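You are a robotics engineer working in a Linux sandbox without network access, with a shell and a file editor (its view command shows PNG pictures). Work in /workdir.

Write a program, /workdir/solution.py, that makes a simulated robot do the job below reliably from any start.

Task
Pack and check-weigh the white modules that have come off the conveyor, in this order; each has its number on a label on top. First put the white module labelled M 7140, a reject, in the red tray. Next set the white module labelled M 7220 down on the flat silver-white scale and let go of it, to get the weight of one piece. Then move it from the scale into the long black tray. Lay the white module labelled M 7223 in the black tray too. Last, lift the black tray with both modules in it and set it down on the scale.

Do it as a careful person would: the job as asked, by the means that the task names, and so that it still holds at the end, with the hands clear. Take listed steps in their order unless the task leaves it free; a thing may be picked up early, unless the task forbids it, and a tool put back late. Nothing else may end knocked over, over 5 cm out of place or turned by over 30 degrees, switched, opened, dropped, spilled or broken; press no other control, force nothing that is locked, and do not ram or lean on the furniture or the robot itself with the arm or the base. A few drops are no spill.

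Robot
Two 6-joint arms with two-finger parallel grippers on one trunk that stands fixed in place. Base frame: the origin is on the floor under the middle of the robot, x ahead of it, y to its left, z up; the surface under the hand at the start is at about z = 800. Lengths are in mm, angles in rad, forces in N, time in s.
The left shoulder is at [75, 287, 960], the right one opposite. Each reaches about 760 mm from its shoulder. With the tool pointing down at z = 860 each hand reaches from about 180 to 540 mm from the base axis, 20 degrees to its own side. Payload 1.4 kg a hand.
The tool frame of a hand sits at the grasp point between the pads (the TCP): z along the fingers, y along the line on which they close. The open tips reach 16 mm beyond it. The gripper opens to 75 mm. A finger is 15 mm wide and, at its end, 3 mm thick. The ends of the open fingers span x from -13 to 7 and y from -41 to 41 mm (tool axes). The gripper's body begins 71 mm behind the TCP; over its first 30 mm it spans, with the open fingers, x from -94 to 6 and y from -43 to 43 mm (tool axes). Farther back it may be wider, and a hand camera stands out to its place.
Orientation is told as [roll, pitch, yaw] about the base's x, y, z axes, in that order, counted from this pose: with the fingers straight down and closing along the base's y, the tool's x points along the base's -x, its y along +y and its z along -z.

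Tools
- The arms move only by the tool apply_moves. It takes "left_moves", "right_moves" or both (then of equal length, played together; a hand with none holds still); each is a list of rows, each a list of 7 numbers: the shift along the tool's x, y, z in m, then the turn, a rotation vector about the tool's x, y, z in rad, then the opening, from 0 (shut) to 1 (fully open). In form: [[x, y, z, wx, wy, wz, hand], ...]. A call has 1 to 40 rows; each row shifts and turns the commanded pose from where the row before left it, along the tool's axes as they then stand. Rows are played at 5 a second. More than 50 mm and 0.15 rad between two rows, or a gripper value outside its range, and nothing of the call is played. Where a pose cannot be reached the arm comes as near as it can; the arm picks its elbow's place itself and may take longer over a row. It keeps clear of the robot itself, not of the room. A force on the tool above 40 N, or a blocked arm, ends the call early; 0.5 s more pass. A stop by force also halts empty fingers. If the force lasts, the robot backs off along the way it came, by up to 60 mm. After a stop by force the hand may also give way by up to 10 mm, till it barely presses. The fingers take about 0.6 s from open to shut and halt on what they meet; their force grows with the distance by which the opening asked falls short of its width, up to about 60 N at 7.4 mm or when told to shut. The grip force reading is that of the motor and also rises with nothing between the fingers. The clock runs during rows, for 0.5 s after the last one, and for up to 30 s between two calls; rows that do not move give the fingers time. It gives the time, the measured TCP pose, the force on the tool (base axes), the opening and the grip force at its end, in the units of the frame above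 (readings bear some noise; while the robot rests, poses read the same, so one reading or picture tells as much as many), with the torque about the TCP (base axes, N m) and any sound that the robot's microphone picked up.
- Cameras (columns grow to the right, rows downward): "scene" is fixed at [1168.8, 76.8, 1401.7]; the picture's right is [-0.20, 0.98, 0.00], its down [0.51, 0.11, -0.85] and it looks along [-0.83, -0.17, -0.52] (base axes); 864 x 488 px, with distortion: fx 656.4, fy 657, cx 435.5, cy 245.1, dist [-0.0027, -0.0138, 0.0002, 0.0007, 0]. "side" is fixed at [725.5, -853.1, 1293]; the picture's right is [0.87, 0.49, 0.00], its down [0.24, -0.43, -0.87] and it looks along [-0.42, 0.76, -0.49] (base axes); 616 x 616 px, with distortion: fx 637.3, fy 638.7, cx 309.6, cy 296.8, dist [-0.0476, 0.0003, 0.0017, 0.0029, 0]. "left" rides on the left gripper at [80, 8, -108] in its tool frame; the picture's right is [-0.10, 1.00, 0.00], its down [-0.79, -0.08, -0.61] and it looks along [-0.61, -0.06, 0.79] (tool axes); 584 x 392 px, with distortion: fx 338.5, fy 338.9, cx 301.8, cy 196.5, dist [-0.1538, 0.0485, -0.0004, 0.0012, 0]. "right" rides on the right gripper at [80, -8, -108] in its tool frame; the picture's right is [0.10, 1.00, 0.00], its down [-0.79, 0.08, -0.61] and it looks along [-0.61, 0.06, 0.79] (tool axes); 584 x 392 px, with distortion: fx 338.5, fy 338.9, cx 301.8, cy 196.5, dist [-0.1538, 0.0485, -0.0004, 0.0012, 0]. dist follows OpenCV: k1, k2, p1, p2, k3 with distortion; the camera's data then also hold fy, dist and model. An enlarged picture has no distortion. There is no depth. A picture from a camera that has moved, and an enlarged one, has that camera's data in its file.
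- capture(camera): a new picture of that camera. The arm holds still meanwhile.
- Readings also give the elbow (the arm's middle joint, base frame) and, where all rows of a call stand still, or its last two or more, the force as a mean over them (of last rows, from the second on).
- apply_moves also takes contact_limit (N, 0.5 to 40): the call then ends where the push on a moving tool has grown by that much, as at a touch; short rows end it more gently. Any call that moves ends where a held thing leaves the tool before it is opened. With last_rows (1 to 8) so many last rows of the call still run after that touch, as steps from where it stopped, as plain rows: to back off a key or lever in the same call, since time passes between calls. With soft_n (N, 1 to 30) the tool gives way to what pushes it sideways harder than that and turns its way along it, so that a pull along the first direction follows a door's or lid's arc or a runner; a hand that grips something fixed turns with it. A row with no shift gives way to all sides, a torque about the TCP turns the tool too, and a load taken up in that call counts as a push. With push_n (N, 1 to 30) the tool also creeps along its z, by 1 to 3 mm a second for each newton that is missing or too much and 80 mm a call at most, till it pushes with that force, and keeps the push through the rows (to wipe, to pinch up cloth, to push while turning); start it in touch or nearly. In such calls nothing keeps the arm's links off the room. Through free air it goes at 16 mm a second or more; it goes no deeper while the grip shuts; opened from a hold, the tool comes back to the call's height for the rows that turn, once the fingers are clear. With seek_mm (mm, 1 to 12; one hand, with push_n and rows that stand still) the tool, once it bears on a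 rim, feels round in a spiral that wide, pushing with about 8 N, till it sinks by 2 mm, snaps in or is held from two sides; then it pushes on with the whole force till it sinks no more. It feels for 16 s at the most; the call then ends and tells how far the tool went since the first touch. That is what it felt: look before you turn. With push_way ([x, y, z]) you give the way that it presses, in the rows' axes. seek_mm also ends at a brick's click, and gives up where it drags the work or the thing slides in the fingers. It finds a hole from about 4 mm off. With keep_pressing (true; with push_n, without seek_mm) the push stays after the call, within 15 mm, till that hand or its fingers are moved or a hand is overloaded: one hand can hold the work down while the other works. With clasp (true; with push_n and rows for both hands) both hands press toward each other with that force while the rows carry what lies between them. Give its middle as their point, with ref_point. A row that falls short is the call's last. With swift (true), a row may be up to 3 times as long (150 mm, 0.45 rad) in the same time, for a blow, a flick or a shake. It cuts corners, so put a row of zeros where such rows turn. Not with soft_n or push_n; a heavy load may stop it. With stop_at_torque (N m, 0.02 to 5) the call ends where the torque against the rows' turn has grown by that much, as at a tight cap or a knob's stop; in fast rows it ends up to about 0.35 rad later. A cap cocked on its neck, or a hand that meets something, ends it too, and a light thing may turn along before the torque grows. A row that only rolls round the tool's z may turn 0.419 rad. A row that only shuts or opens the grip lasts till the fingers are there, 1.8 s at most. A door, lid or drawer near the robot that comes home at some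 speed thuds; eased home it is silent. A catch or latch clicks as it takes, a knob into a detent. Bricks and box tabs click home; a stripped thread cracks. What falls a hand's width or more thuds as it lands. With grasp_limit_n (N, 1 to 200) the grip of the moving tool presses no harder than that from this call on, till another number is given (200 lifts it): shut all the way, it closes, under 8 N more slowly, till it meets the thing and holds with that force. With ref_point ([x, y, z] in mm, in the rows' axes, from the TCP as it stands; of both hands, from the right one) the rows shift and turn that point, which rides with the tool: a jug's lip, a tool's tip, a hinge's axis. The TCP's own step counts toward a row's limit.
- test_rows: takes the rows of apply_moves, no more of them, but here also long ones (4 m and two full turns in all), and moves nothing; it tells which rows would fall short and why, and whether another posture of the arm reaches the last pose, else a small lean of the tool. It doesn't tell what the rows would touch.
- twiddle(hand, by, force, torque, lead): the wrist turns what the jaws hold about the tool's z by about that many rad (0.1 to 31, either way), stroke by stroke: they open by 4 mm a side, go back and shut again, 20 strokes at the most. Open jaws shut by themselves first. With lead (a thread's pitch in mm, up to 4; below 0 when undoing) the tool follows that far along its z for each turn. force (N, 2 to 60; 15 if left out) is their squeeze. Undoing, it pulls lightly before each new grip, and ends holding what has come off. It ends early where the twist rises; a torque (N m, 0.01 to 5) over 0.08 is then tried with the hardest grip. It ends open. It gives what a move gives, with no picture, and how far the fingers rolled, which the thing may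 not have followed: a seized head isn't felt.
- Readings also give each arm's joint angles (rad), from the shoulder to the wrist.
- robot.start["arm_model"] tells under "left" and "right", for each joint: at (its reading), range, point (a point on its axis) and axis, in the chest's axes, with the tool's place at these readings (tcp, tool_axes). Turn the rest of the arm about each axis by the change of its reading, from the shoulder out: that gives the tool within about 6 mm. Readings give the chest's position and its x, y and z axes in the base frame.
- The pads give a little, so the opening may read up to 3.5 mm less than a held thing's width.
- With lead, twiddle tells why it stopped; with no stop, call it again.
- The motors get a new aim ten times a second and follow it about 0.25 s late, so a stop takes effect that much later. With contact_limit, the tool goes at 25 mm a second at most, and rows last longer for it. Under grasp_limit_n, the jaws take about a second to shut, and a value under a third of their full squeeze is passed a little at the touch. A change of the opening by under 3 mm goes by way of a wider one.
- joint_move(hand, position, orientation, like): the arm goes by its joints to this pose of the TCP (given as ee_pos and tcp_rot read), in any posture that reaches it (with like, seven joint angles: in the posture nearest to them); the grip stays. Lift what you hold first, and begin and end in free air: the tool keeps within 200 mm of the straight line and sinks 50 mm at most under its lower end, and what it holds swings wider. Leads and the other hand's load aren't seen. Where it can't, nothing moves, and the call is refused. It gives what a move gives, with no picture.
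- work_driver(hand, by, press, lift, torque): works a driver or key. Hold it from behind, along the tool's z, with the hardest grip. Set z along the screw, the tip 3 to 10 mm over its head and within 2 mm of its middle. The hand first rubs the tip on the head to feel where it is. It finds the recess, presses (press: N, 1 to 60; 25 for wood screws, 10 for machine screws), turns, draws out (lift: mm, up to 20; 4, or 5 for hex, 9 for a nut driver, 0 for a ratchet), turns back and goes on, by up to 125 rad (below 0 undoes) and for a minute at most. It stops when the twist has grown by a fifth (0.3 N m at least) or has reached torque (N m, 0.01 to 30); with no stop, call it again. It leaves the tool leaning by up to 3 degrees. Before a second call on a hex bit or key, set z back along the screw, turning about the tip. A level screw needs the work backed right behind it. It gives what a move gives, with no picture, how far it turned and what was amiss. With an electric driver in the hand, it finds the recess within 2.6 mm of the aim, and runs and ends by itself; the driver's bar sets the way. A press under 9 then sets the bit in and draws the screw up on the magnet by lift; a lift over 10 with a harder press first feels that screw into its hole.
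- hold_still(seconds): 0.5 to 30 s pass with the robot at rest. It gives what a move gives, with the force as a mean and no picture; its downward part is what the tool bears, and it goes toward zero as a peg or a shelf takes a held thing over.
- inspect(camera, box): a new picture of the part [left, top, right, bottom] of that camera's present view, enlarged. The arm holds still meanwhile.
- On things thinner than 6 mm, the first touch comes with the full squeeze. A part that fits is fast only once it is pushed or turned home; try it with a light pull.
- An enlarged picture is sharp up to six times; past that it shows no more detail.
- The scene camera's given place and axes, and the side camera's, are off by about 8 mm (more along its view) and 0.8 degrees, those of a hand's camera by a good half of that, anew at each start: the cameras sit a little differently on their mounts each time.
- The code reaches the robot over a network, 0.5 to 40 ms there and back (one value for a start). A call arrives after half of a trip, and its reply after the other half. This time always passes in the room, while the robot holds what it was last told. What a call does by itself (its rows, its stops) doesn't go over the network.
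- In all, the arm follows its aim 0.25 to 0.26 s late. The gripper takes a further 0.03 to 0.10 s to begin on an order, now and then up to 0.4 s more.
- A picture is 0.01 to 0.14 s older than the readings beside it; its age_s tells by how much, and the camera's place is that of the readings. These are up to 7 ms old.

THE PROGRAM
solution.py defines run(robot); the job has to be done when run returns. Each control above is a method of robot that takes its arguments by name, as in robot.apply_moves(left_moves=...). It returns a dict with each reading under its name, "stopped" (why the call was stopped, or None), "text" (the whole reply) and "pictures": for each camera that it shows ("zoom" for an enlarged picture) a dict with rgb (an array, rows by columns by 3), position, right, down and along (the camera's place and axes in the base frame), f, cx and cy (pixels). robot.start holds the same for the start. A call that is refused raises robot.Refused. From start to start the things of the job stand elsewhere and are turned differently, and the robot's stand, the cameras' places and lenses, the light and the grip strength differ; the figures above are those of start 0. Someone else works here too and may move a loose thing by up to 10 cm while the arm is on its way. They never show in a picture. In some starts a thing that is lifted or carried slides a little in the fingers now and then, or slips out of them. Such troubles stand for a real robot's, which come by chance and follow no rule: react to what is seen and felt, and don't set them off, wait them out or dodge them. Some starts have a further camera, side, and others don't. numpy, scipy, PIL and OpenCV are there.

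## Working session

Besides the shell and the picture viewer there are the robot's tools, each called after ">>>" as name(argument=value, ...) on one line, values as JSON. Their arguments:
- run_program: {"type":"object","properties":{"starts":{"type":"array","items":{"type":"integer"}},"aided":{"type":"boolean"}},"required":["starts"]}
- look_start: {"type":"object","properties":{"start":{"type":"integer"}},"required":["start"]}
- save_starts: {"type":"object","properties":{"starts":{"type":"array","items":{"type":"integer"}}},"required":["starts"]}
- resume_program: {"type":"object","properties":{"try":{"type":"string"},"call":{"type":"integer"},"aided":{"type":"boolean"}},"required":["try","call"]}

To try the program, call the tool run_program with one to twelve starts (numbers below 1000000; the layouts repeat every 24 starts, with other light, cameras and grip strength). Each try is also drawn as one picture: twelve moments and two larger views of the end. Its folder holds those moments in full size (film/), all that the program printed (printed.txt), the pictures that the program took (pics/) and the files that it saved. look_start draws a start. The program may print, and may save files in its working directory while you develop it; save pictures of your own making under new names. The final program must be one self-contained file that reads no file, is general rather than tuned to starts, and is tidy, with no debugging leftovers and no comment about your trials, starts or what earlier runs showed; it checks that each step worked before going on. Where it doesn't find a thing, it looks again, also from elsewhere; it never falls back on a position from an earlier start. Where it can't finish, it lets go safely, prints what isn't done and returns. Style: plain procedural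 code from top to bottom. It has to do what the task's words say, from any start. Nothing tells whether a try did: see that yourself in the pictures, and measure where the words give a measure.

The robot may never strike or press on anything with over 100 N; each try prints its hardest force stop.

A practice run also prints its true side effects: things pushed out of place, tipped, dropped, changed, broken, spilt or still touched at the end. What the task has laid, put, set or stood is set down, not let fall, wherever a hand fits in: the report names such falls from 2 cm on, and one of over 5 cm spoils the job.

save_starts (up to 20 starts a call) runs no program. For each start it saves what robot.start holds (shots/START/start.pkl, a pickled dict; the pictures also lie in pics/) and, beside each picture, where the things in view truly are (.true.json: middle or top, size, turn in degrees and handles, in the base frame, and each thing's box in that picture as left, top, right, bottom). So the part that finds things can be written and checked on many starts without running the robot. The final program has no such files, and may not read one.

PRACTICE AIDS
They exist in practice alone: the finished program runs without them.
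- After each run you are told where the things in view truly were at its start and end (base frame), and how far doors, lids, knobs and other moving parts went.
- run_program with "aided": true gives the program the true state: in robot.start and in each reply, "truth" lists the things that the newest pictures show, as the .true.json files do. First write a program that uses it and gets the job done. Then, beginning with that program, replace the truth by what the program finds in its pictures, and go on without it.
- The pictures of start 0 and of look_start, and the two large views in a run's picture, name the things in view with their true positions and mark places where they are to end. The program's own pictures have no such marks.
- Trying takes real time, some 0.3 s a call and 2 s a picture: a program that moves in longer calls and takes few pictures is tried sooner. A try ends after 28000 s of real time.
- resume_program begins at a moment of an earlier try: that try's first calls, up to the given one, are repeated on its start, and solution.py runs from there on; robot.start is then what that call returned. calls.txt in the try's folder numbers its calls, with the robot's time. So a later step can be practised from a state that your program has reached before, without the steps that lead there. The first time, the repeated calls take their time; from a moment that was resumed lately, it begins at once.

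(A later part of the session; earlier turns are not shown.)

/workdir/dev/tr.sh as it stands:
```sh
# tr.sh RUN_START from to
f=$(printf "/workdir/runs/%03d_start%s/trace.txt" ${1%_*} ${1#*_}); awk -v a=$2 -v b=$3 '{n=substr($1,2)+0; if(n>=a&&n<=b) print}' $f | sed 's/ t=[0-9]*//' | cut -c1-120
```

>>> run_program(starts=[65,66,67,68,70,71,74,77,82,85,86,100])

```text
start 65: the program ran to its end; ended at 380 s after 220 calls; force stops 0; side effects: none; picture: runs/020_start65/film.png
truly, at the start (base frame, mm): radio module middle [335.0, -200.0, 815.0], turned -80.0 degrees; red reject tray top [472.0, -377.0, 804.0], turned -31.0 degrees; radio module middle [339.0, 90.0, 815.0], turned -55.0 degrees; kitchen scale pan top [448.0, 291.0, 818.0], turned -90.0 degrees; black parts tray top [577.0, 7.0, 804.0], turned 79.0 degrees; radio module middle [388.0, -39.0, 815.0], turned 82.0 degrees; parts tray middle [577.0, 7.0, 811.0], turned 79.0 degrees; kitchen scale tare button middle [344.0, 236.0, 819.0], slid to -0.0 (shut 0.0, open 2.0); kitchen scale middle [430.0, 291.0, 809.0], turned -90.0 degrees; reject tray middle [472.0, -377.0, 812.0], turned -31.0 degrees; firmware button middle [635.0, -395.0, 833.0], slid to -0.0 (shut 0.0, open 4.0); belt direction switch middle [628.0, 300.0, 886.0], turned to -25.0 degrees (shut -25.0, open 25.0)
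truly, at the end (base frame, mm): radio module middle [466.0, -379.0, 819.0], turned 149.0 degrees; red reject tray top [472.0, -377.0, 804.0], turned -31.0 degrees; radio module middle [461.0, 366.0, 837.0], turned 0.0 degrees; kitchen scale pan top [448.0, 291.0, 818.0], turned -90.0 degrees; black parts tray top [461.0, 289.0, 822.0], turned 90.0 degrees; radio module middle [460.0, 216.0, 837.0], turned 0.0 degrees; parts tray middle [461.0, 289.0, 829.0], turned 90.0 degrees; kitchen scale tare button middle [344.0, 236.0, 819.0], slid to -0.0 (shut 0.0, open 2.0); kitchen scale middle [430.0, 291.0, 809.0], turned -90.0 degrees; reject tray middle [472.0, -377.0, 812.0], turned -31.0 degrees; belt direction switch middle [628.0, 300.0, 886.0], turned to -25.0 degrees (shut -25.0, open 25.0); belt stop button middle [640.0, 360.0, 868.0], slid to -0.0 (shut 0.0, open 4.0); belt start button middle [640.0, 415.0, 868.0], slid to -0.0 (shut 0.0, open 4.0); firmware button middle [635.0, -395.0, 833.0], slid to -0.0 (shut 0.0, open 4.0); main switch middle [645.0, 485.0, 874.0], turned to 90.0 degrees (shut 0.0, open 90.0)
truly, parts that move: kitchen scale tare button slides from 0 (shut) to 2 (open) mm: -0 at the start, -0 to -0 on the way, -0 at the end; firmware button slides from 0 (shut) to 4 (open) mm: -0 at the start, -0 to -0 on the way, -0 at the end; belt direction switch turns from -25 (shut) to 25 (open) degrees: -25 at the start, -25 to -25 on the way, -25 at the end; belt stop button slides from 0 (shut) to 4 (open) mm: -0 at the start, -0 to -0 on the way, -0 at the end; belt start button slides from 0 (shut) to 4 (open) mm: -0 at the start, -0 to -0 on the way, -0 at the end; main switch turns from 0 (shut) to 90 (open) degrees: 90 at the start, 90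 to 90 on the way, 90 at the end; shuttle switch turns from -25 (shut) to 25 (open) degrees: -25 at the start, -25 to -25 on the way, -25 at the end; reset button slides from 0 (shut) to 4 (open) mm: -0 at the start, -0 to -0 on the way, -0 at the end
220 END t 380.5 cpu 43

start 66: the program ran to its end; ended at 343 s after 209 calls; force stops 0; side effects: none; picture: runs/020_start66/film.png
truly, at the start (base frame, mm): radio module middle [427.0, -131.0, 815.0], turned -2.0 degrees; red reject tray top [560.0, -155.0, 804.0], turned -90.0 degrees; radio module middle [419.0, 208.0, 815.0], turned -139.0 degrees; kitchen scale pan top [498.0, 405.0, 818.0], turned -90.0 degrees; black parts tray top [580.0, 105.0, 804.0], turned -90.0 degrees; radio module middle [444.0, 51.0, 815.0], turned -65.0 degrees; parts tray middle [580.0, 105.0, 811.0], turned -90.0 degrees; kitchen scale tare button middle [394.0, 350.0, 819.0], slid to -0.0 (shut 0.0, open 2.0); kitchen scale middle [480.0, 405.0, 809.0], turned -90.0 degrees; reject tray middle [560.0, -155.0, 812.0], turned -90.0 degrees; belt direction switch middle [678.0, 300.0, 886.0], turned to -25.0 degrees (shut -25.0, open 25.0); firmware button middle [685.0, -395.0, 833.0], slid to -0.0 (shut 0.0, open 4.0)
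truly, at the end (base frame, mm): radio module middle [557.0, -157.0, 819.0], turned 0.0 degrees; red reject tray top [560.0, -155.0, 804.0], turned -90.0 degrees; radio module middle [498.0, 484.0, 837.0], turned 179.0 degrees; kitchen scale pan top [498.0, 405.0, 818.0], turned -90.0 degrees; black parts tray top [503.0, 409.0, 822.0], turned -91.0 degrees; radio module middle [497.0, 327.0, 837.0], turned -1.0 degrees; parts tray middle [503.0, 409.0, 829.0], turned -91.0 degrees; kitchen scale tare button middle [394.0, 350.0, 819.0], slid to -0.0 (shut 0.0, open 2.0); kitchen scale middle [480.0, 405.0, 809.0], turned -90.0 degrees; reject tray middle [560.0, -155.0, 812.0], turned -90.0 degrees; belt direction switch middle [678.0, 300.0, 886.0], turned to -25.0 degrees (shut -25.0, open 25.0)
truly, parts that move: kitchen scale tare button slides from 0 (shut) to 2 (open) mm: -0 at the start, -0 to -0 on the way, -0 at the end; belt direction switch turns from -25 (shut) to 25 (open) degrees: -25 at the start, -25 to -25 on the way, -25 at the end; firmware button slides from 0 (shut) to 4 (open) mm: -0 at the start, -0 to -0 on the way, -0 at the end; belt start button slides from 0 (shut) to 4 (open) mm: -0 at the start, -0 to -0 on the way, -0 at the end; belt stop button slides from 0 (shut) to 4 (open) mm: -0 at the start, -0 to -0 on the way, -0 at the end; main switch turns from 0 (shut) to 90 (open) degrees: 90 at the start, 90 to 90 on the way, 90 at the end; belt speed dial turns from 0 (shut) to 180 (open) degrees: 90 at the start, 90 to 90 on the way, 90 at the end; reset button slides from 0 (shut) to 4 (open) mm: -0 at the start, -0 to -0 on the way, -0 at the end
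209 END t 343.4 cpu 45

start 67: the program ran to its end; ended at 420 s after 248 calls; force stops 0; side effects: none; picture: runs/020_start67/film.png
truly, at the start (base frame, mm): radio module middle [406.0, -417.0, 815.0], turned -66.0 degrees; red reject tray top [556.0, -413.0, 804.0], turned -8.0 degrees; radio module middle [432.0, -20.0, 815.0], turned -157.0 degrees; kitchen scale pan top [498.0, 157.0, 818.0], turned -90.0 degrees; black parts tray top [577.0, -133.0, 804.0], turned -90.0 degrees; radio module middle [432.0, -144.0, 815.0], turned -20.0 degrees; parts tray middle [577.0, -133.0, 811.0], turned -90.0 degrees; kitchen scale tare button middle [394.0, 102.0, 819.0], slid to -0.0 (shut 0.0, open 2.0); kitchen scale middle [480.0, 157.0, 809.0], turned -90.0 degrees; reject tray middle [556.0, -413.0, 812.0], turned -8.0 degrees
truly, at the end (base frame, mm): radio module middle [553.0, -412.0, 819.0], turned -8.0 degrees; red reject tray top [556.0, -413.0, 804.0], turned -8.0 degrees; radio module middle [510.0, 220.0, 837.0], turned 177.0 degrees; kitchen scale pan top [498.0, 157.0, 818.0], turned -90.0 degrees; black parts tray top [516.0, 148.0, 822.0], turned -91.0 degrees; radio module middle [511.0, 65.0, 837.0], turned -1.0 degrees; parts tray middle [516.0, 148.0, 829.0], turned -91.0 degrees; reject tray middle [556.0, -413.0, 812.0], turned -8.0 degrees; kitchen scale tare button middle [394.0, 102.0, 819.0], slid to -0.0 (shut 0.0, open 2.0); kitchen scale middle [480.0, 157.0, 809.0], turned -90.0 degrees
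truly, parts that move: kitchen scale tare button slides from 0 (shut) to 2 (open) mm: -0 at the start, -0 to -0 on the way, -0 at the end; firmware button slides from 0 (shut) to 4 (open) mm: -0 at the start, -0 to -0 on the way, -0 at the end; test button slides from 0 (shut) to 4 (open) mm: -0 at the start, -0 to -0 on the way, -0 at the end; lid a lever turns from -25 (shut) to 25 (open) degrees: 25 at the start, 25 to 25 on the way, 25 at the end; belt direction switch turns from -25 (shut) to 25 (open) degrees: -25 at the start, -25 to -25 on the way, -25 at the end; belt stop button slides from 0 (shut) to 4 (open) mm: -0 at the start, -0 to -0 on the way, -0 at the end; belt start button slides from 0 (shut) to 4 (open) mm: -0 at the start, -0 to -0 on the way, -0 at the end; shuttle switch turns from -25 (shut) to 25 (open) degrees: -25 at the start, -25 to -25 on the way, -25 at the end
248 END t 419.9 cpu 52

start 68: the program ran to its end; ended at 403 s after 235 calls; force stops 0; side effects: none; picture: runs/020_start68/film.png
truly, at the start (base frame, mm): radio module middle [408.0, -325.0, 815.0], turned 17.0 degrees; red reject tray top [560.0, -324.0, 804.0], turned -90.0 degrees; radio module middle [387.0, 44.0, 815.0], turned -86.0 degrees; kitchen scale pan top [498.0, 236.0, 818.0], turned -90.0 degrees; black parts tray top [580.0, -64.0, 804.0], turned -90.0 degrees; radio module middle [444.0, -82.0, 815.0], turned 56.0 degrees; parts tray middle [580.0, -64.0, 811.0], turned -90.0 degrees; kitchen scale tare button middle [394.0, 181.0, 819.0], slid to -0.0 (shut 0.0, open 2.0); kitchen scale middle [480.0, 236.0, 809.0], turned -90.0 degrees; reject tray middle [560.0, -324.0, 812.0], turned -90.0 degrees; belt direction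 switch middle [678.0, 300.0, 886.0], turned to -25.0 degrees (shut -25.0, open 25.0); firmware button middle [685.0, -395.0, 833.0], slid to -0.0 (shut 0.0, open 4.0)
truly, at the end (base frame, mm): radio module middle [554.0, -324.0, 819.0], turned 0.0 degrees; red reject tray top [560.0, -324.0, 804.0], turned -90.0 degrees; radio module middle [505.0, 303.0, 837.0], turned 0.0 degrees; kitchen scale pan top [498.0, 236.0, 818.0], turned -90.0 degrees; black parts tray top [508.0, 231.0, 822.0], turned -89.0 degrees; radio module middle [505.0, 150.0, 837.0], turned 1.0 degrees; parts tray middle [508.0, 231.0, 829.0], turned -89.0 degrees; kitchen scale tare button middle [394.0, 181.0, 819.0], slid to -0.0 (shut 0.0, open 2.0); kitchen scale middle [480.0, 236.0, 809.0], turned -90.0 degrees; reject tray middle [560.0, -324.0, 812.0], turned -90.0 degrees; belt direction switch middle [678.0, 300.0, 886.0], turned to -25.0 degrees (shut -25.0, open 25.0)
truly, parts that move: kitchen scale tare button slides from 0 (shut) to 2 (open) mm: -0 at the start, -0 to -0 on the way, -0 at the end; belt direction switch turns from -25 (shut) to 25 (open) degrees: -25 at the start, -25 to -25 on the way, -25 at the end; firmware button slides from 0 (shut) to 4 (open) mm: -0 at the start, -0 to -0 on the way, -0 at the end; test button slides from 0 (shut) to 4 (open) mm: -0 at the start, -0 to -0 on the way, -0 at the end; belt stop button slides from 0 (shut) to 4 (open) mm: -0 at the start, -0 to -0 on the way, -0 at the end; belt start button slides from 0 (shut) to 4 (open) mm: -0 at the start, -0 to -0 on the way, -0 at the end; shuttle switch turns from -25 (shut) to 25 (open) degrees: -25 at the start, -25 to -25 on the way, -25 at the end; main switch turns from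 0 (shut) to 90 (open) degrees: 90 at the start, 90 to 90 on the way, 90 at the end
235 END t 403.0 cpu 45

start 70: the program ran to its end; ended at 408 s after 234 calls; force stops 0; side effects: none; picture: runs/020_start70/film.png
truly, at the start (base frame, mm): radio module middle [377.0, -190.0, 815.0], turned 120.0 degrees; red reject tray top [535.0, -194.0, 804.0], turned 177.0 degrees; radio module middle [393.0, 149.0, 815.0], turned 5.0 degrees; kitchen scale pan top [448.0, 356.0, 818.0], turned -90.0 degrees; black parts tray top [530.0, 56.0, 804.0], turned -90.0 degrees; radio module middle [390.0, 11.0, 815.0], turned 107.0 degrees; parts tray middle [530.0, 56.0, 811.0], turned -90.0 degrees; kitchen scale tare button middle [344.0, 301.0, 819.0], slid to -0.0 (shut 0.0, open 2.0); kitchen scale middle [430.0, 356.0, 809.0], turned -90.0 degrees; reject tray middle [535.0, -194.0, 812.0], turned 177.0 degrees; belt direction switch middle [628.0, 250.0, 886.0], turned to -25.0 degrees (shut -25.0, open 25.0); belt stop button middle [640.0, 310.0, 868.0], slid to -0.0 (shut 0.0, open 4.0); belt start button middle [640.0, 365.0, 868.0], slid to -0.0 (shut 0.0, open 4.0); shuttle switch middle [703.0, 250.0, 886.0], turned to -25.0 degrees (shut -25.0, open 25.0); main switch middle [645.0, 435.0, 874.0], turned to 90.0 degrees (shut 0.0, open 90.0); reset button middle [712.0, 310.0, 868.0], slid to -0.0 (shut 0.0, open 4.0)
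truly, at the end (base frame, mm): radio module middle [534.0, -197.0, 819.0], turned 177.0 degrees; red reject tray top [535.0, -194.0, 804.0], turned 177.0 degrees; radio module middle [448.0, 438.0, 837.0], turned 1.0 degrees; kitchen scale pan top [448.0, 356.0, 818.0], turned -90.0 degrees; black parts tray top [457.0, 362.0, 822.0], turned -89.0 degrees; radio module middle [454.0, 287.0, 837.0], turned 2.0 degrees; parts tray middle [457.0, 362.0, 829.0], turned -89.0 degrees; kitchen scale tare button middle [344.0, 301.0, 819.0], slid to -0.0 (shut 0.0, open 2.0); kitchen scale middle [430.0, 356.0, 809.0], turned -90.0 degrees; reject tray middle [535.0, -194.0, 812.0], turned 177.0 degrees; belt start button middle [640.0, 365.0, 868.0], slid to -0.0 (shut 0.0, open 4.0); belt direction switch middle [628.0, 250.0, 886.0], turned to -25.0 degrees (shut -25.0, open 25.0); belt stop button middle [640.0, 310.0, 868.0], slid to -0.0 (shut 0.0, open 4.0); main switch middle [645.0, 435.0, 874.0], turned to 90.0 degrees (shut 0.0, open 90.0); firmware button middle [635.0, -445.0, 833.0], slid to -0.0 (shut 0.0, open 4.0)
truly, parts that move: kitchen scale tare button slides from 0 (shut) to 2 (open) mm: -0 at the start, -0 to -0 on the way, -0 at the end; belt direction switch turns from -25 (shut) to 25 (open) degrees: -25 at the start, -25 to -25 on the way, -25 at the end; belt stop button slides from 0 (shut) to 4 (open) mm: -0 at the start, -0 to -0 on the way, -0 at the end; belt start button slides from 0 (shut) to 4 (open) mm: -0 at the start, -0 to -0 on the way, -0 at the end; shuttle switch turns from -25 (shut) to 25 (open) degrees: -25 at the start, -25 to -25 on the way, -25 at the end; main switch turns from 0 (shut) to 90 (open) degrees: 90 at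 the start, 90 to 90 on the way, 90 at the end; reset button slides from 0 (shut) to 4 (open) mm: -0 at the start, -0 to -0 on the way, -0 at the end; firmware button slides from 0 (shut) to 4 (open) mm: -0 at the start, -0 to -0 on the way, -0 at the end
234 END t 407.5 cpu 49

start 71: the program ran to its end; ended at 418 s after 249 calls; force stops 0; side effects: none; picture: runs/020_start71/film.png
truly, at the start (base frame, mm): radio module middle [411.0, -343.0, 815.0], turned -164.0 degrees; red reject tray top [560.0, -305.0, 804.0], turned -90.0 degrees; radio module middle [430.0, 76.0, 815.0], turned -113.0 degrees; kitchen scale pan top [498.0, 255.0, 818.0], turned -90.0 degrees; black parts tray top [589.0, -60.0, 804.0], turned -102.0 degrees; radio module middle [407.0, -70.0, 815.0], turned 135.0 degrees; parts tray middle [589.0, -60.0, 811.0], turned -102.0 degrees; kitchen scale tare button middle [394.0, 200.0, 819.0], slid to -0.0 (shut 0.0, open 2.0); kitchen scale middle [480.0, 255.0, 809.0], turned -90.0 degrees; reject tray middle [560.0, -305.0, 812.0], turned -90.0 degrees
truly, at the end (base frame, mm): radio module middle [556.0, -304.0, 819.0], turned -180.0 degrees; red reject tray top [560.0, -305.0, 804.0], turned -90.0 degrees; radio module middle [507.0, 330.0, 837.0], turned 1.0 degrees; kitchen scale pan top [498.0, 255.0, 818.0], turned -90.0 degrees; black parts tray top [509.0, 252.0, 822.0], turned -89.0 degrees; radio module middle [503.0, 179.0, 837.0], turned -179.0 degrees; parts tray middle [509.0, 252.0, 829.0], turned -89.0 degrees; kitchen scale tare button middle [394.0, 200.0, 819.0], slid to -0.0 (shut 0.0, open 2.0); kitchen scale middle [480.0, 255.0, 809.0], turned -90.0 degrees; reject tray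 middle [560.0, -305.0, 812.0], turned -90.0 degrees; belt direction switch middle [678.0, 350.0, 886.0], turned to -25.0 degrees (shut -25.0, open 25.0)
truly, parts that move: kitchen scale tare button slides from 0 (shut) to 2 (open) mm: -0 at the start, -0 to -0 on the way, -0 at the end; belt direction switch turns from -25 (shut) to 25 (open) degrees: -25 at the start, -25 to -25 on the way, -25 at the end; firmware button slides from 0 (shut) to 4 (open) mm: -0 at the start, -0 to -0 on the way, -0 at the end; test button slides from 0 (shut) to 4 (open) mm: -0 at the start, -0 to -0 on the way, -0 at the end; belt stop button slides from 0 (shut) to 4 (open) mm: -0 at the start, -0 to -0 on the way, -0 at the end; belt start button slides from 0 (shut) to 4 (open) mm: -0 at the start, -0 to -0 on the way, -0 at the end; shuttle switch turns from -25 (shut) to 25 (open) degrees: -25 at the start, -25 to -25 on the way, -25 at the end; reset button slides from 0 (shut) to 4 (open) mm: -0 at the start, -0 to -0 on the way, -0 at the end
249 END t 418.2 cpu 48

start 74: the program ran to its end; ended at 384 s after 226 calls; force stops 0; side effects: none; picture: runs/020_start74/film.png
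truly, at the start (base frame, mm): radio module middle [420.0, -273.0, 815.0], turned -5.0 degrees; red reject tray top [564.0, -292.0, 804.0], turned -90.0 degrees; radio module middle [384.0, 103.0, 815.0], turned 90.0 degrees; kitchen scale pan top [498.0, 300.0, 818.0], turned -90.0 degrees; black parts tray top [603.0, -31.0, 804.0], turned 91.0 degrees; radio module middle [447.0, -32.0, 815.0], turned -102.0 degrees; parts tray middle [603.0, -31.0, 811.0], turned 91.0 degrees; kitchen scale tare button middle [394.0, 245.0, 819.0], slid to -0.0 (shut 0.0, open 2.0); kitchen scale middle [480.0, 300.0, 809.0], turned -90.0 degrees; reject tray middle [564.0, -292.0, 812.0], turned -90.0 degrees; belt direction switch middle [678.0, 350.0, 886.0], turned to -25.0 degrees (shut -25.0, open 25.0)
truly, at the end (base frame, mm): radio module middle [559.0, -295.0, 819.0], turned 0.0 degrees; red reject tray top [564.0, -292.0, 804.0], turned -90.0 degrees; radio module middle [484.0, 375.0, 837.0], turned -177.0 degrees; kitchen scale pan top [498.0, 300.0, 818.0], turned -90.0 degrees; black parts tray top [501.0, 297.0, 822.0], turned 94.0 degrees; radio module middle [499.0, 227.0, 837.0], turned -174.0 degrees; parts tray middle [501.0, 297.0, 829.0], turned 94.0 degrees; kitchen scale tare button middle [394.0, 245.0, 819.0], slid to -0.0 (shut 0.0, open 2.0); kitchen scale middle [480.0, 300.0, 809.0], turned -90.0 degrees; reject tray middle [564.0, -292.0, 812.0], turned -90.0 degrees; belt direction switch middle [678.0, 350.0, 886.0], turned to -25.0 degrees (shut -25.0, open 25.0)
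truly, parts that move: kitchen scale tare button slides from 0 (shut) to 2 (open) mm: -0 at the start, -0 to -0 on the way, -0 at the end; belt direction switch turns from -25 (shut) to 25 (open) degrees: -25 at the start, -25 to -25 on the way, -25 at the end; firmware button slides from 0 (shut) to 4 (open) mm: -0 at the start, -0 to -0 on the way, -0 at the end; test button slides from 0 (shut) to 4 (open) mm: -0 at the start, -0 to -0 on the way, -0 at the end; lid a lever turns from -25 (shut) to 25 (open) degrees: 25 at the start, 25 to 25 on the way, 25 at the end; belt stop button slides from 0 (shut) to 4 (open) mm: -0 at the start, -0 to -0 on the way, -0 at the end; belt start button slides from 0 (shut) to 4 (open) mm: -0 at the start, -0 to -0 on the way, -0 at the end; shuttle switch turns from -25 (shut) to 25 (open) degrees: -25 at the start, -25 to -25 on the way, -25 at the end
226 END t 384.3 cpu 51

start 77: the program ran to its end; ended at 433 s after 245 calls; force stops 0; side effects: none; picture: runs/020_start77/film.png
truly, at the start (base frame, mm): radio module middle [440.0, -209.0, 815.0], turned -80.0 degrees; red reject tray top [527.0, -367.0, 804.0], turned 16.0 degrees; radio module middle [432.0, 112.0, 815.0], turned 109.0 degrees; kitchen scale pan top [525.0, 280.0, 818.0], turned -90.0 degrees; black parts tray top [643.0, -25.0, 804.0], turned -69.0 degrees; radio module middle [435.0, -18.0, 815.0], turned -100.0 degrees; parts tray middle [643.0, -25.0, 811.0], turned -69.0 degrees; kitchen scale tare button middle [421.0, 225.0, 819.0], slid to -0.0 (shut 0.0, open 2.0); reject tray middle [527.0, -367.0, 812.0], turned 16.0 degrees; kitchen scale middle [507.0, 280.0, 809.0], turned -90.0 degrees
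truly, at the end (base frame, mm): radio module middle [525.0, -368.0, 819.0], turned -165.0 degrees; red reject tray top [527.0, -367.0, 804.0], turned 16.0 degrees; radio module middle [526.0, 353.0, 837.0], turned -175.0 degrees; kitchen scale pan top [525.0, 280.0, 818.0], turned -90.0 degrees; black parts tray top [537.0, 277.0, 822.0], turned -89.0 degrees; radio module middle [541.0, 199.0, 837.0], turned -180.0 degrees; parts tray middle [537.0, 277.0, 829.0], turned -89.0 degrees; kitchen scale tare button middle [421.0, 225.0, 819.0], slid to -0.0 (shut 0.0, open 2.0); kitchen scale middle [507.0, 280.0, 809.0], turned -90.0 degrees; reject tray middle [527.0, -367.0, 812.0], turned 16.0 degrees
truly, parts that move: kitchen scale tare button slides from 0 (shut) to 2 (open) mm: -0 at the start, -0 to -0 on the way, -0 at the end; firmware button slides from 0 (shut) to 4 (open) mm: -0 at the start, -0 to -0 on the way, -0 at the end; belt direction switch turns from -25 (shut) to 25 (open) degrees: -25 at the start, -25 to -25 on the way, -25 at the end; belt stop button slides from 0 (shut) to 4 (open) mm: -0 at the start, -0 to -0 on the way, -0 at the end; belt start button slides from 0 (shut) to 4 (open) mm: -0 at the start, -0 to -0 on the way, -0 at the end; main switch turns from 0 (shut) to 90 (open) degrees: 90 at the start, 90 to 90 on the way, 90 at the end; shuttle switch turns from -25 (shut) to 25 (open) degrees: -25 at the start, -25 to -25 on the way, -25 at the end; reset button slides from 0 (shut) to 4 (open) mm: -0 at the start, -0 to -0 on the way, -0 at the end
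245 END t 433.1 cpu 53

start 82: the program ran to its end; ended at 372 s after 228 calls; force stops 0; side effects: none; picture: runs/020_start82/film.png
truly, at the start (base frame, mm): radio module middle [399.0, -170.0, 815.0], turned 0.0 degrees; red reject tray top [462.0, -314.0, 804.0], turned -112.0 degrees; radio module middle [383.0, 150.0, 815.0], turned 107.0 degrees; kitchen scale pan top [467.0, 330.0, 818.0], turned -90.0 degrees; black parts tray top [616.0, 31.0, 804.0], turned 39.0 degrees; radio module middle [414.0, 5.0, 815.0], turned 92.0 degrees; parts tray middle [616.0, 31.0, 811.0], turned 39.0 degrees; kitchen scale tare button middle [363.0, 275.0, 819.0], slid to -0.0 (shut 0.0, open 2.0); reject tray middle [462.0, -314.0, 812.0], turned -112.0 degrees; kitchen scale middle [449.0, 330.0, 809.0], turned -90.0 degrees; belt direction switch middle [678.0, 300.0, 886.0], turned to -25.0 degrees (shut -25.0, open 25.0)
truly, at the end (base frame, mm): radio module middle [460.0, -315.0, 819.0], turned -22.0 degrees; red reject tray top [462.0, -314.0, 804.0], turned -112.0 degrees; radio module middle [473.0, 262.0, 837.0], turned -180.0 degrees; kitchen scale pan top [467.0, 330.0, 818.0], turned -90.0 degrees; black parts tray top [481.0, 337.0, 822.0], turned 90.0 degrees; radio module middle [473.0, 418.0, 837.0], turned 179.0 degrees; parts tray middle [481.0, 337.0, 829.0], turned 90.0 degrees; kitchen scale tare button middle [363.0, 275.0, 819.0], slid to -0.0 (shut 0.0, open 2.0); kitchen scale middle [449.0, 330.0, 809.0], turned -90.0 degrees; reject tray middle [462.0, -314.0, 812.0], turned -112.0 degrees; belt direction switch middle [678.0, 300.0, 886.0], turned to -25.0 degrees (shut -25.0, open 25.0)
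truly, parts that move: kitchen scale tare button slides from 0 (shut) to 2 (open) mm: -0 at the start, -0 to -0 on the way, -0 at the end; belt direction switch turns from -25 (shut) to 25 (open) degrees: -25 at the start, -25 to -25 on the way, -25 at the end; firmware button slides from 0 (shut) to 4 (open) mm: -0 at the start, -0 to -0 on the way, -0 at the end; belt stop button slides from 0 (shut) to 4 (open) mm: -0 at the start, -0 to -0 on the way, -0 at the end; belt start button slides from 0 (shut) to 4 (open) mm: -0 at the start, -0 to -0 on the way, -0 at the end; main switch turns from 0 (shut) to 90 (open) degrees: 90 at the start, 90 to 90 on the way, 90 at the end; shuttle switch turns from -25 (shut) to 25 (open) degrees: -25 at the start, -25 to -25 on the way, -25 at the end; belt speed dial turns from 0 (shut) to 180 (open) degrees: 90 at the start, 90 to 90 on the way, 90 at the end
228 END t 371.9 cpu 49

start 85: the program ran to its end; ended at 458 s after 268 calls; force stops 0; side effects: none; picture: runs/020_start85/film.png
truly, at the start (base frame, mm): radio module middle [418.0, -253.0, 815.0], turned 163.0 degrees; red reject tray top [453.0, -412.0, 804.0], turned -156.0 degrees; radio module middle [428.0, 42.0, 815.0], turned 156.0 degrees; kitchen scale pan top [498.0, 230.0, 818.0], turned -90.0 degrees; black parts tray top [634.0, -90.0, 804.0], turned 81.0 degrees; radio module middle [456.0, -115.0, 815.0], turned 95.0 degrees; parts tray middle [634.0, -90.0, 811.0], turned 81.0 degrees; kitchen scale tare button middle [394.0, 175.0, 819.0], slid to -0.0 (shut 0.0, open 2.0); reject tray middle [453.0, -412.0, 812.0], turned -156.0 degrees; kitchen scale middle [480.0, 230.0, 809.0], turned -90.0 degrees
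truly, at the end (base frame, mm): radio module middle [451.0, -411.0, 819.0], turned -156.0 degrees; red reject tray top [453.0, -412.0, 804.0], turned -156.0 degrees; radio module middle [492.0, 288.0, 837.0], turned 179.0 degrees; kitchen scale pan top [498.0, 230.0, 818.0], turned -90.0 degrees; black parts tray top [499.0, 211.0, 822.0], turned 92.0 degrees; radio module middle [500.0, 134.0, 837.0], turned 1.0 degrees; parts tray middle [499.0, 211.0, 829.0], turned 92.0 degrees; reject tray middle [453.0, -412.0, 812.0], turned -156.0 degrees; kitchen scale tare button middle [394.0, 175.0, 819.0], slid to -0.0 (shut 0.0, open 2.0); kitchen scale middle [480.0, 230.0, 809.0], turned -90.0 degrees
truly, parts that move: kitchen scale tare button slides from 0 (shut) to 2 (open) mm: -0 at the start, -0 to -0 on the way, -0 at the end; firmware button slides from 0 (shut) to 4 (open) mm: -0 at the start, -0 to -0 on the way, -0 at the end; test button slides from 0 (shut) to 4 (open) mm: -0 at the start, -0 to -0 on the way, -0 at the end; belt direction switch turns from -25 (shut) to 25 (open) degrees: -25 at the start, -25 to -25 on the way, -25 at the end; belt stop button slides from 0 (shut) to 4 (open) mm: -0 at the start, -0 to -0 on the way, -0 at the end; belt start button slides from 0 (shut) to 4 (open) mm: -0 at the start, -0 to -0 on the way, -0 at the end; shuttle switch turns from -25 (shut) to 25 (open) degrees: -25 at the start, -25 to -25 on the way, -25 at the end; main switch turns from 0 (shut) to 90 (open) degrees: 90 at the start, 90 to 90 on the way, 90 at the end
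268 END t 458.3 cpu 52

start 86: the program ran to its end; ended at 447 s after 248 calls; force stops 0; side effects: none; picture: runs/020_start86/film.png
truly, at the start (base frame, mm): radio module middle [476.0, -76.0, 815.0], turned -75.0 degrees; red reject tray top [524.0, -294.0, 804.0], turned -128.0 degrees; radio module middle [505.0, 209.0, 815.0], turned 95.0 degrees; kitchen scale pan top [548.0, 379.0, 818.0], turned -90.0 degrees; black parts tray top [630.0, 79.0, 804.0], turned -90.0 degrees; radio module middle [483.0, 63.0, 815.0], turned -121.0 degrees; parts tray middle [630.0, 79.0, 811.0], turned -90.0 degrees; reject tray middle [524.0, -294.0, 812.0], turned -128.0 degrees; kitchen scale tare button middle [444.0, 324.0, 819.0], slid to -0.0 (shut 0.0, open 2.0); kitchen scale middle [530.0, 379.0, 809.0], turned -90.0 degrees
truly, at the end (base frame, mm): radio module middle [524.0, -292.0, 819.0], turned 141.0 degrees; red reject tray top [524.0, -294.0, 804.0], turned -128.0 degrees; radio module middle [542.0, 449.0, 837.0], turned -180.0 degrees; kitchen scale pan top [548.0, 379.0, 818.0], turned -90.0 degrees; black parts tray top [553.0, 374.0, 822.0], turned -90.0 degrees; radio module middle [540.0, 297.0, 837.0], turned -179.0 degrees; parts tray middle [553.0, 374.0, 829.0], turned -90.0 degrees; kitchen scale tare button middle [444.0, 324.0, 819.0], slid to -0.0 (shut 0.0, open 2.0); kitchen scale middle [530.0, 379.0, 809.0], turned -90.0 degrees; reject tray middle [524.0, -294.0, 812.0], turned -128.0 degrees
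truly, parts that move: kitchen scale tare button slides from 0 (shut) to 2 (open) mm: -0 at the start, -0 to -0 on the way, -0 at the end; firmware button slides from 0 (shut) to 4 (open) mm: -0 at the start, -0 to -0 on the way, -0 at the end; test button slides from 0 (shut) to 4 (open) mm: -0 at the start, -0 to -0 on the way, -0 at the end; belt direction switch turns from -25 (shut) to 25 (open) degrees: -25 at the start, -25 to -25 on the way, -25 at the end; belt start button slides from 0 (shut) to 4 (open) mm: -0 at the start, -0 to -0 on the way, -0 at the end; belt stop button slides from 0 (shut) to 4 (open) mm: -0 at the start, -0 to -0 on the way, -0 at the end; main switch turns from 0 (shut) to 90 (open) degrees: 90 at the start, 90 to 90 on the way, 90 at the end; shuttle switch turns from -25 (shut) to 25 (open) degrees: -25 at the start, -25 to -25 on the way, -25 at the end
26 setback: stopped in row 26 (right hand): the held thing left the tool; the commanded pose is now the measured one
248 END t 446.6 cpu 52

start 100: the program ran to its end; ended at 381 s after 221 calls; force stops 0; side effects: none; picture: runs/020_start100/film.png
truly, at the start (base frame, mm): radio module middle [436.0, -144.0, 815.0], turned -114.0 degrees; red reject tray top [632.0, -96.0, 804.0], turned -91.0 degrees; radio module middle [463.0, 213.0, 815.0], turned -104.0 degrees; kitchen scale pan top [548.0, 443.0, 818.0], turned -90.0 degrees; black parts tray top [630.0, 143.0, 804.0], turned -90.0 degrees; radio module middle [480.0, 93.0, 815.0], turned 0.0 degrees; parts tray middle [630.0, 143.0, 811.0], turned -90.0 degrees; kitchen scale tare button middle [444.0, 388.0, 819.0], slid to -0.0 (shut 0.0, open 2.0); kitchen scale middle [530.0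, 443.0, 809.0], turned -90.0 degrees; belt direction switch middle [728.0, 350.0, 886.0], turned to -25.0 degrees (shut -25.0, open 25.0)
truly, at the end (base frame, mm): radio module middle [628.0, -95.0, 819.0], turned 178.0 degrees; red reject tray top [632.0, -96.0, 804.0], turned -91.0 degrees; radio module middle [545.0, 523.0, 837.0], turned -179.0 degrees; kitchen scale pan top [548.0, 443.0, 818.0], turned -90.0 degrees; black parts tray top [558.0, 448.0, 822.0], turned -89.0 degrees; radio module middle [560.0, 374.0, 837.0], turned 2.0 degrees; parts tray middle [558.0, 448.0, 829.0], turned -89.0 degrees; kitchen scale tare button middle [444.0, 388.0, 819.0], slid to -0.0 (shut 0.0, open 2.0); kitchen scale middle [530.0, 443.0, 809.0], turned -90.0 degrees
truly, parts that move: kitchen scale tare button slides from 0 (shut) to 2 (open) mm: -0 at the start, -0 to -0 on the way, -0 at the end; belt direction switch turns from -25 (shut) to 25 (open) degrees: -25 at the start, -25 to -25 on the way, -25 at the end; firmware button slides from 0 (shut) to 4 (open) mm: -0 at the start, -0 to -0 on the way, -0 at the end; belt stop button slides from 0 (shut) to 4 (open) mm: -0 at the start, -0 to -0 on the way, -0 at the end; belt start button slides from 0 (shut) to 4 (open) mm: -0 at the start, -0 to -0 on the way, -0 at the end; main switch turns from 0 (shut) to 90 (open) degrees: 90 at the start, 90 to 90 on the way, 90 at the end; shuttle switch turns from -25 (shut) to 25 (open) degrees: -25 at the start, -25 to -25 on the way, -25 at the end; reset button slides from 0 (shut) to 4 (open) mm: -0 at the start, -0 to -0 on the way, -0 at the end
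58 setback: stopped in row 7 (left hand): the held thing left the tool; the commanded pose is now the measured one
221 END t 381.3 cpu 50
```

```bash
cd /workdir/dev; sh tr.sh 20_86 20 66 | grep -v "place\|seat" | cut -c1-90; echo; sh tr.sh 20_100 52 100 | grep -v "place\|seat" | cut -c1-90; echo; sh tr.sh 20_85 228 268 | cut -c1-90
```

```text
[21] hold 7140 61.3 tool in thing [0.8, 0.0, 24.2]
[26] ### setback: stopped in row 26 (right hand): the held thing left the tool; the comman
[27]    -> 7140 [480, -111, 818] -103 
[32]    -> red [520, -296, 806] 51 
[32] PICK 7140 right lean 15 [0, 0, 22]
[35] module 7140 r0.69 s0.69 v0.98 tilt [-5.1, -0.5]
[35]    -> 7140 [477, -88, 799] -92 
[38] module 7140 r0.80 s0.84 v0.86 tilt [2.5, -0.1]
[38]    -> 7140 [477, -98, 798] -92 
[41] module 7140 r0.83 s0.83 v1.00 tilt [1.1, 0.1]
[41]    -> 7140 [478, -100, 796] -92 
[43] hold 7140 61.5 tool in thing [1.5, 0.0, 19.5]
[51]    -> red [521, -295, 803] 51 
[55]    -> red [523, -292, 803] 51 
[65] touch -8.1 xy [4, 1] F [0.4, -1.0, 2.4]
[65]    -> 7140 [527, -292, 799] 141 

[54] module 7220 r0.83 s0.83 v1.00 tilt [0.7, -0.3]
[54]    -> 7220 [466, 214, 799] -103 
[57] hold 7220 61.3 tool in thing [-0.0, -0.0, 21.5]
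[58] ### setback: stopped in row 7 (left hand): the held thing left the tool; the commande
[59]    -> 7220 [459, 215, 818] -103 
[64]    -> scale [532, 450, 798] 2 
[64] PICK 7220 left lean 20 [0, 0, 22]
[67] module 7220 r0.83 s0.87 v0.84 tilt [-1.9, -1.1]
[67]    -> 7220 [457, 214, 800] -105 
[70] module 7220 r0.82 s0.82 v1.00 tilt [0.9, -0.3]
[70]    -> 7220 [458, 217, 798] -104 
[72] hold 7220 61.4 tool in thing [0.2, 0.0, 21.0]
[82]    -> scale [529, 447, 800] 2 
[86]    -> scale [535, 442, 799] 2 
[93] touch -0.1 xy [2, 0] F [1.4, 0.9, 2.9]
[93]    -> 7220 [556, 443, 818] -178 
[97] module 7220 r0.74 s0.74 v0.99 tilt [-0.0, -1.0]
[97]    -> 7220 [555, 447, 818] -178 
[97]    -> scale [534, 445, 799] 2 
[98] ### done: weigh M 7220

[235] touch -8.0 xy [2, -3] F [-0.4, 1.3, 3.6]
[236] hold black 3.4 tool in thing [-6.2, 61.1, 15.9]
[241] seat [-6.2, 61.1, 15.9] lean 22.4 w 3.7 z 883.0
[246] seat [-6.2, 61.1, 15.9] lean 22.4 w 3.7 z 869.6
[246] place scale r0.47 s0.64 v0.35 tilt [-0.5, 0.6] shift [0, -12, -9]
[246]    -> scale [481, 207, 787] -3 
[253] touch 15.0 xy [3, -1] F [1.4, 0.8, 6.7]
[253]    -> black [498, 212, 818] 87 
[258] place scale r0.61 s0.74 v0.51 tilt [0.5, 0.1] shift [3, 15, 10]
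[258]    -> scale [484, 221, 798] -4 
[261] place black r0.76 s0.75 v0.80 tilt [0.4, -0.8] shift [-1, -5, 4]
[261]    -> black [496, 207, 821] 87 
[264] module 7220 r0.84 s0.88 v0.86 tilt [0.4, 0.3]
[264]    -> 7220 [495, 292, 824] 174 
[264] place black r0.49 s0.52 v0.61 tilt [-0.3, 0.4] shift [4, 11, -1]
[264]    -> black [500, 217, 820] 87 
[267] module 7223 r0.77 s0.78 v0.95 tilt [1.3, 0.5]
[267]    -> 7223 [498, 130, 824] -4 
[267] place black r0.69 s0.79 v0.46 tilt [0.1, 0.6] shift [3, -12, 4]
[267]    -> black [502, 206, 824] 87 
[267] ### done: set the black tray on the scale
```

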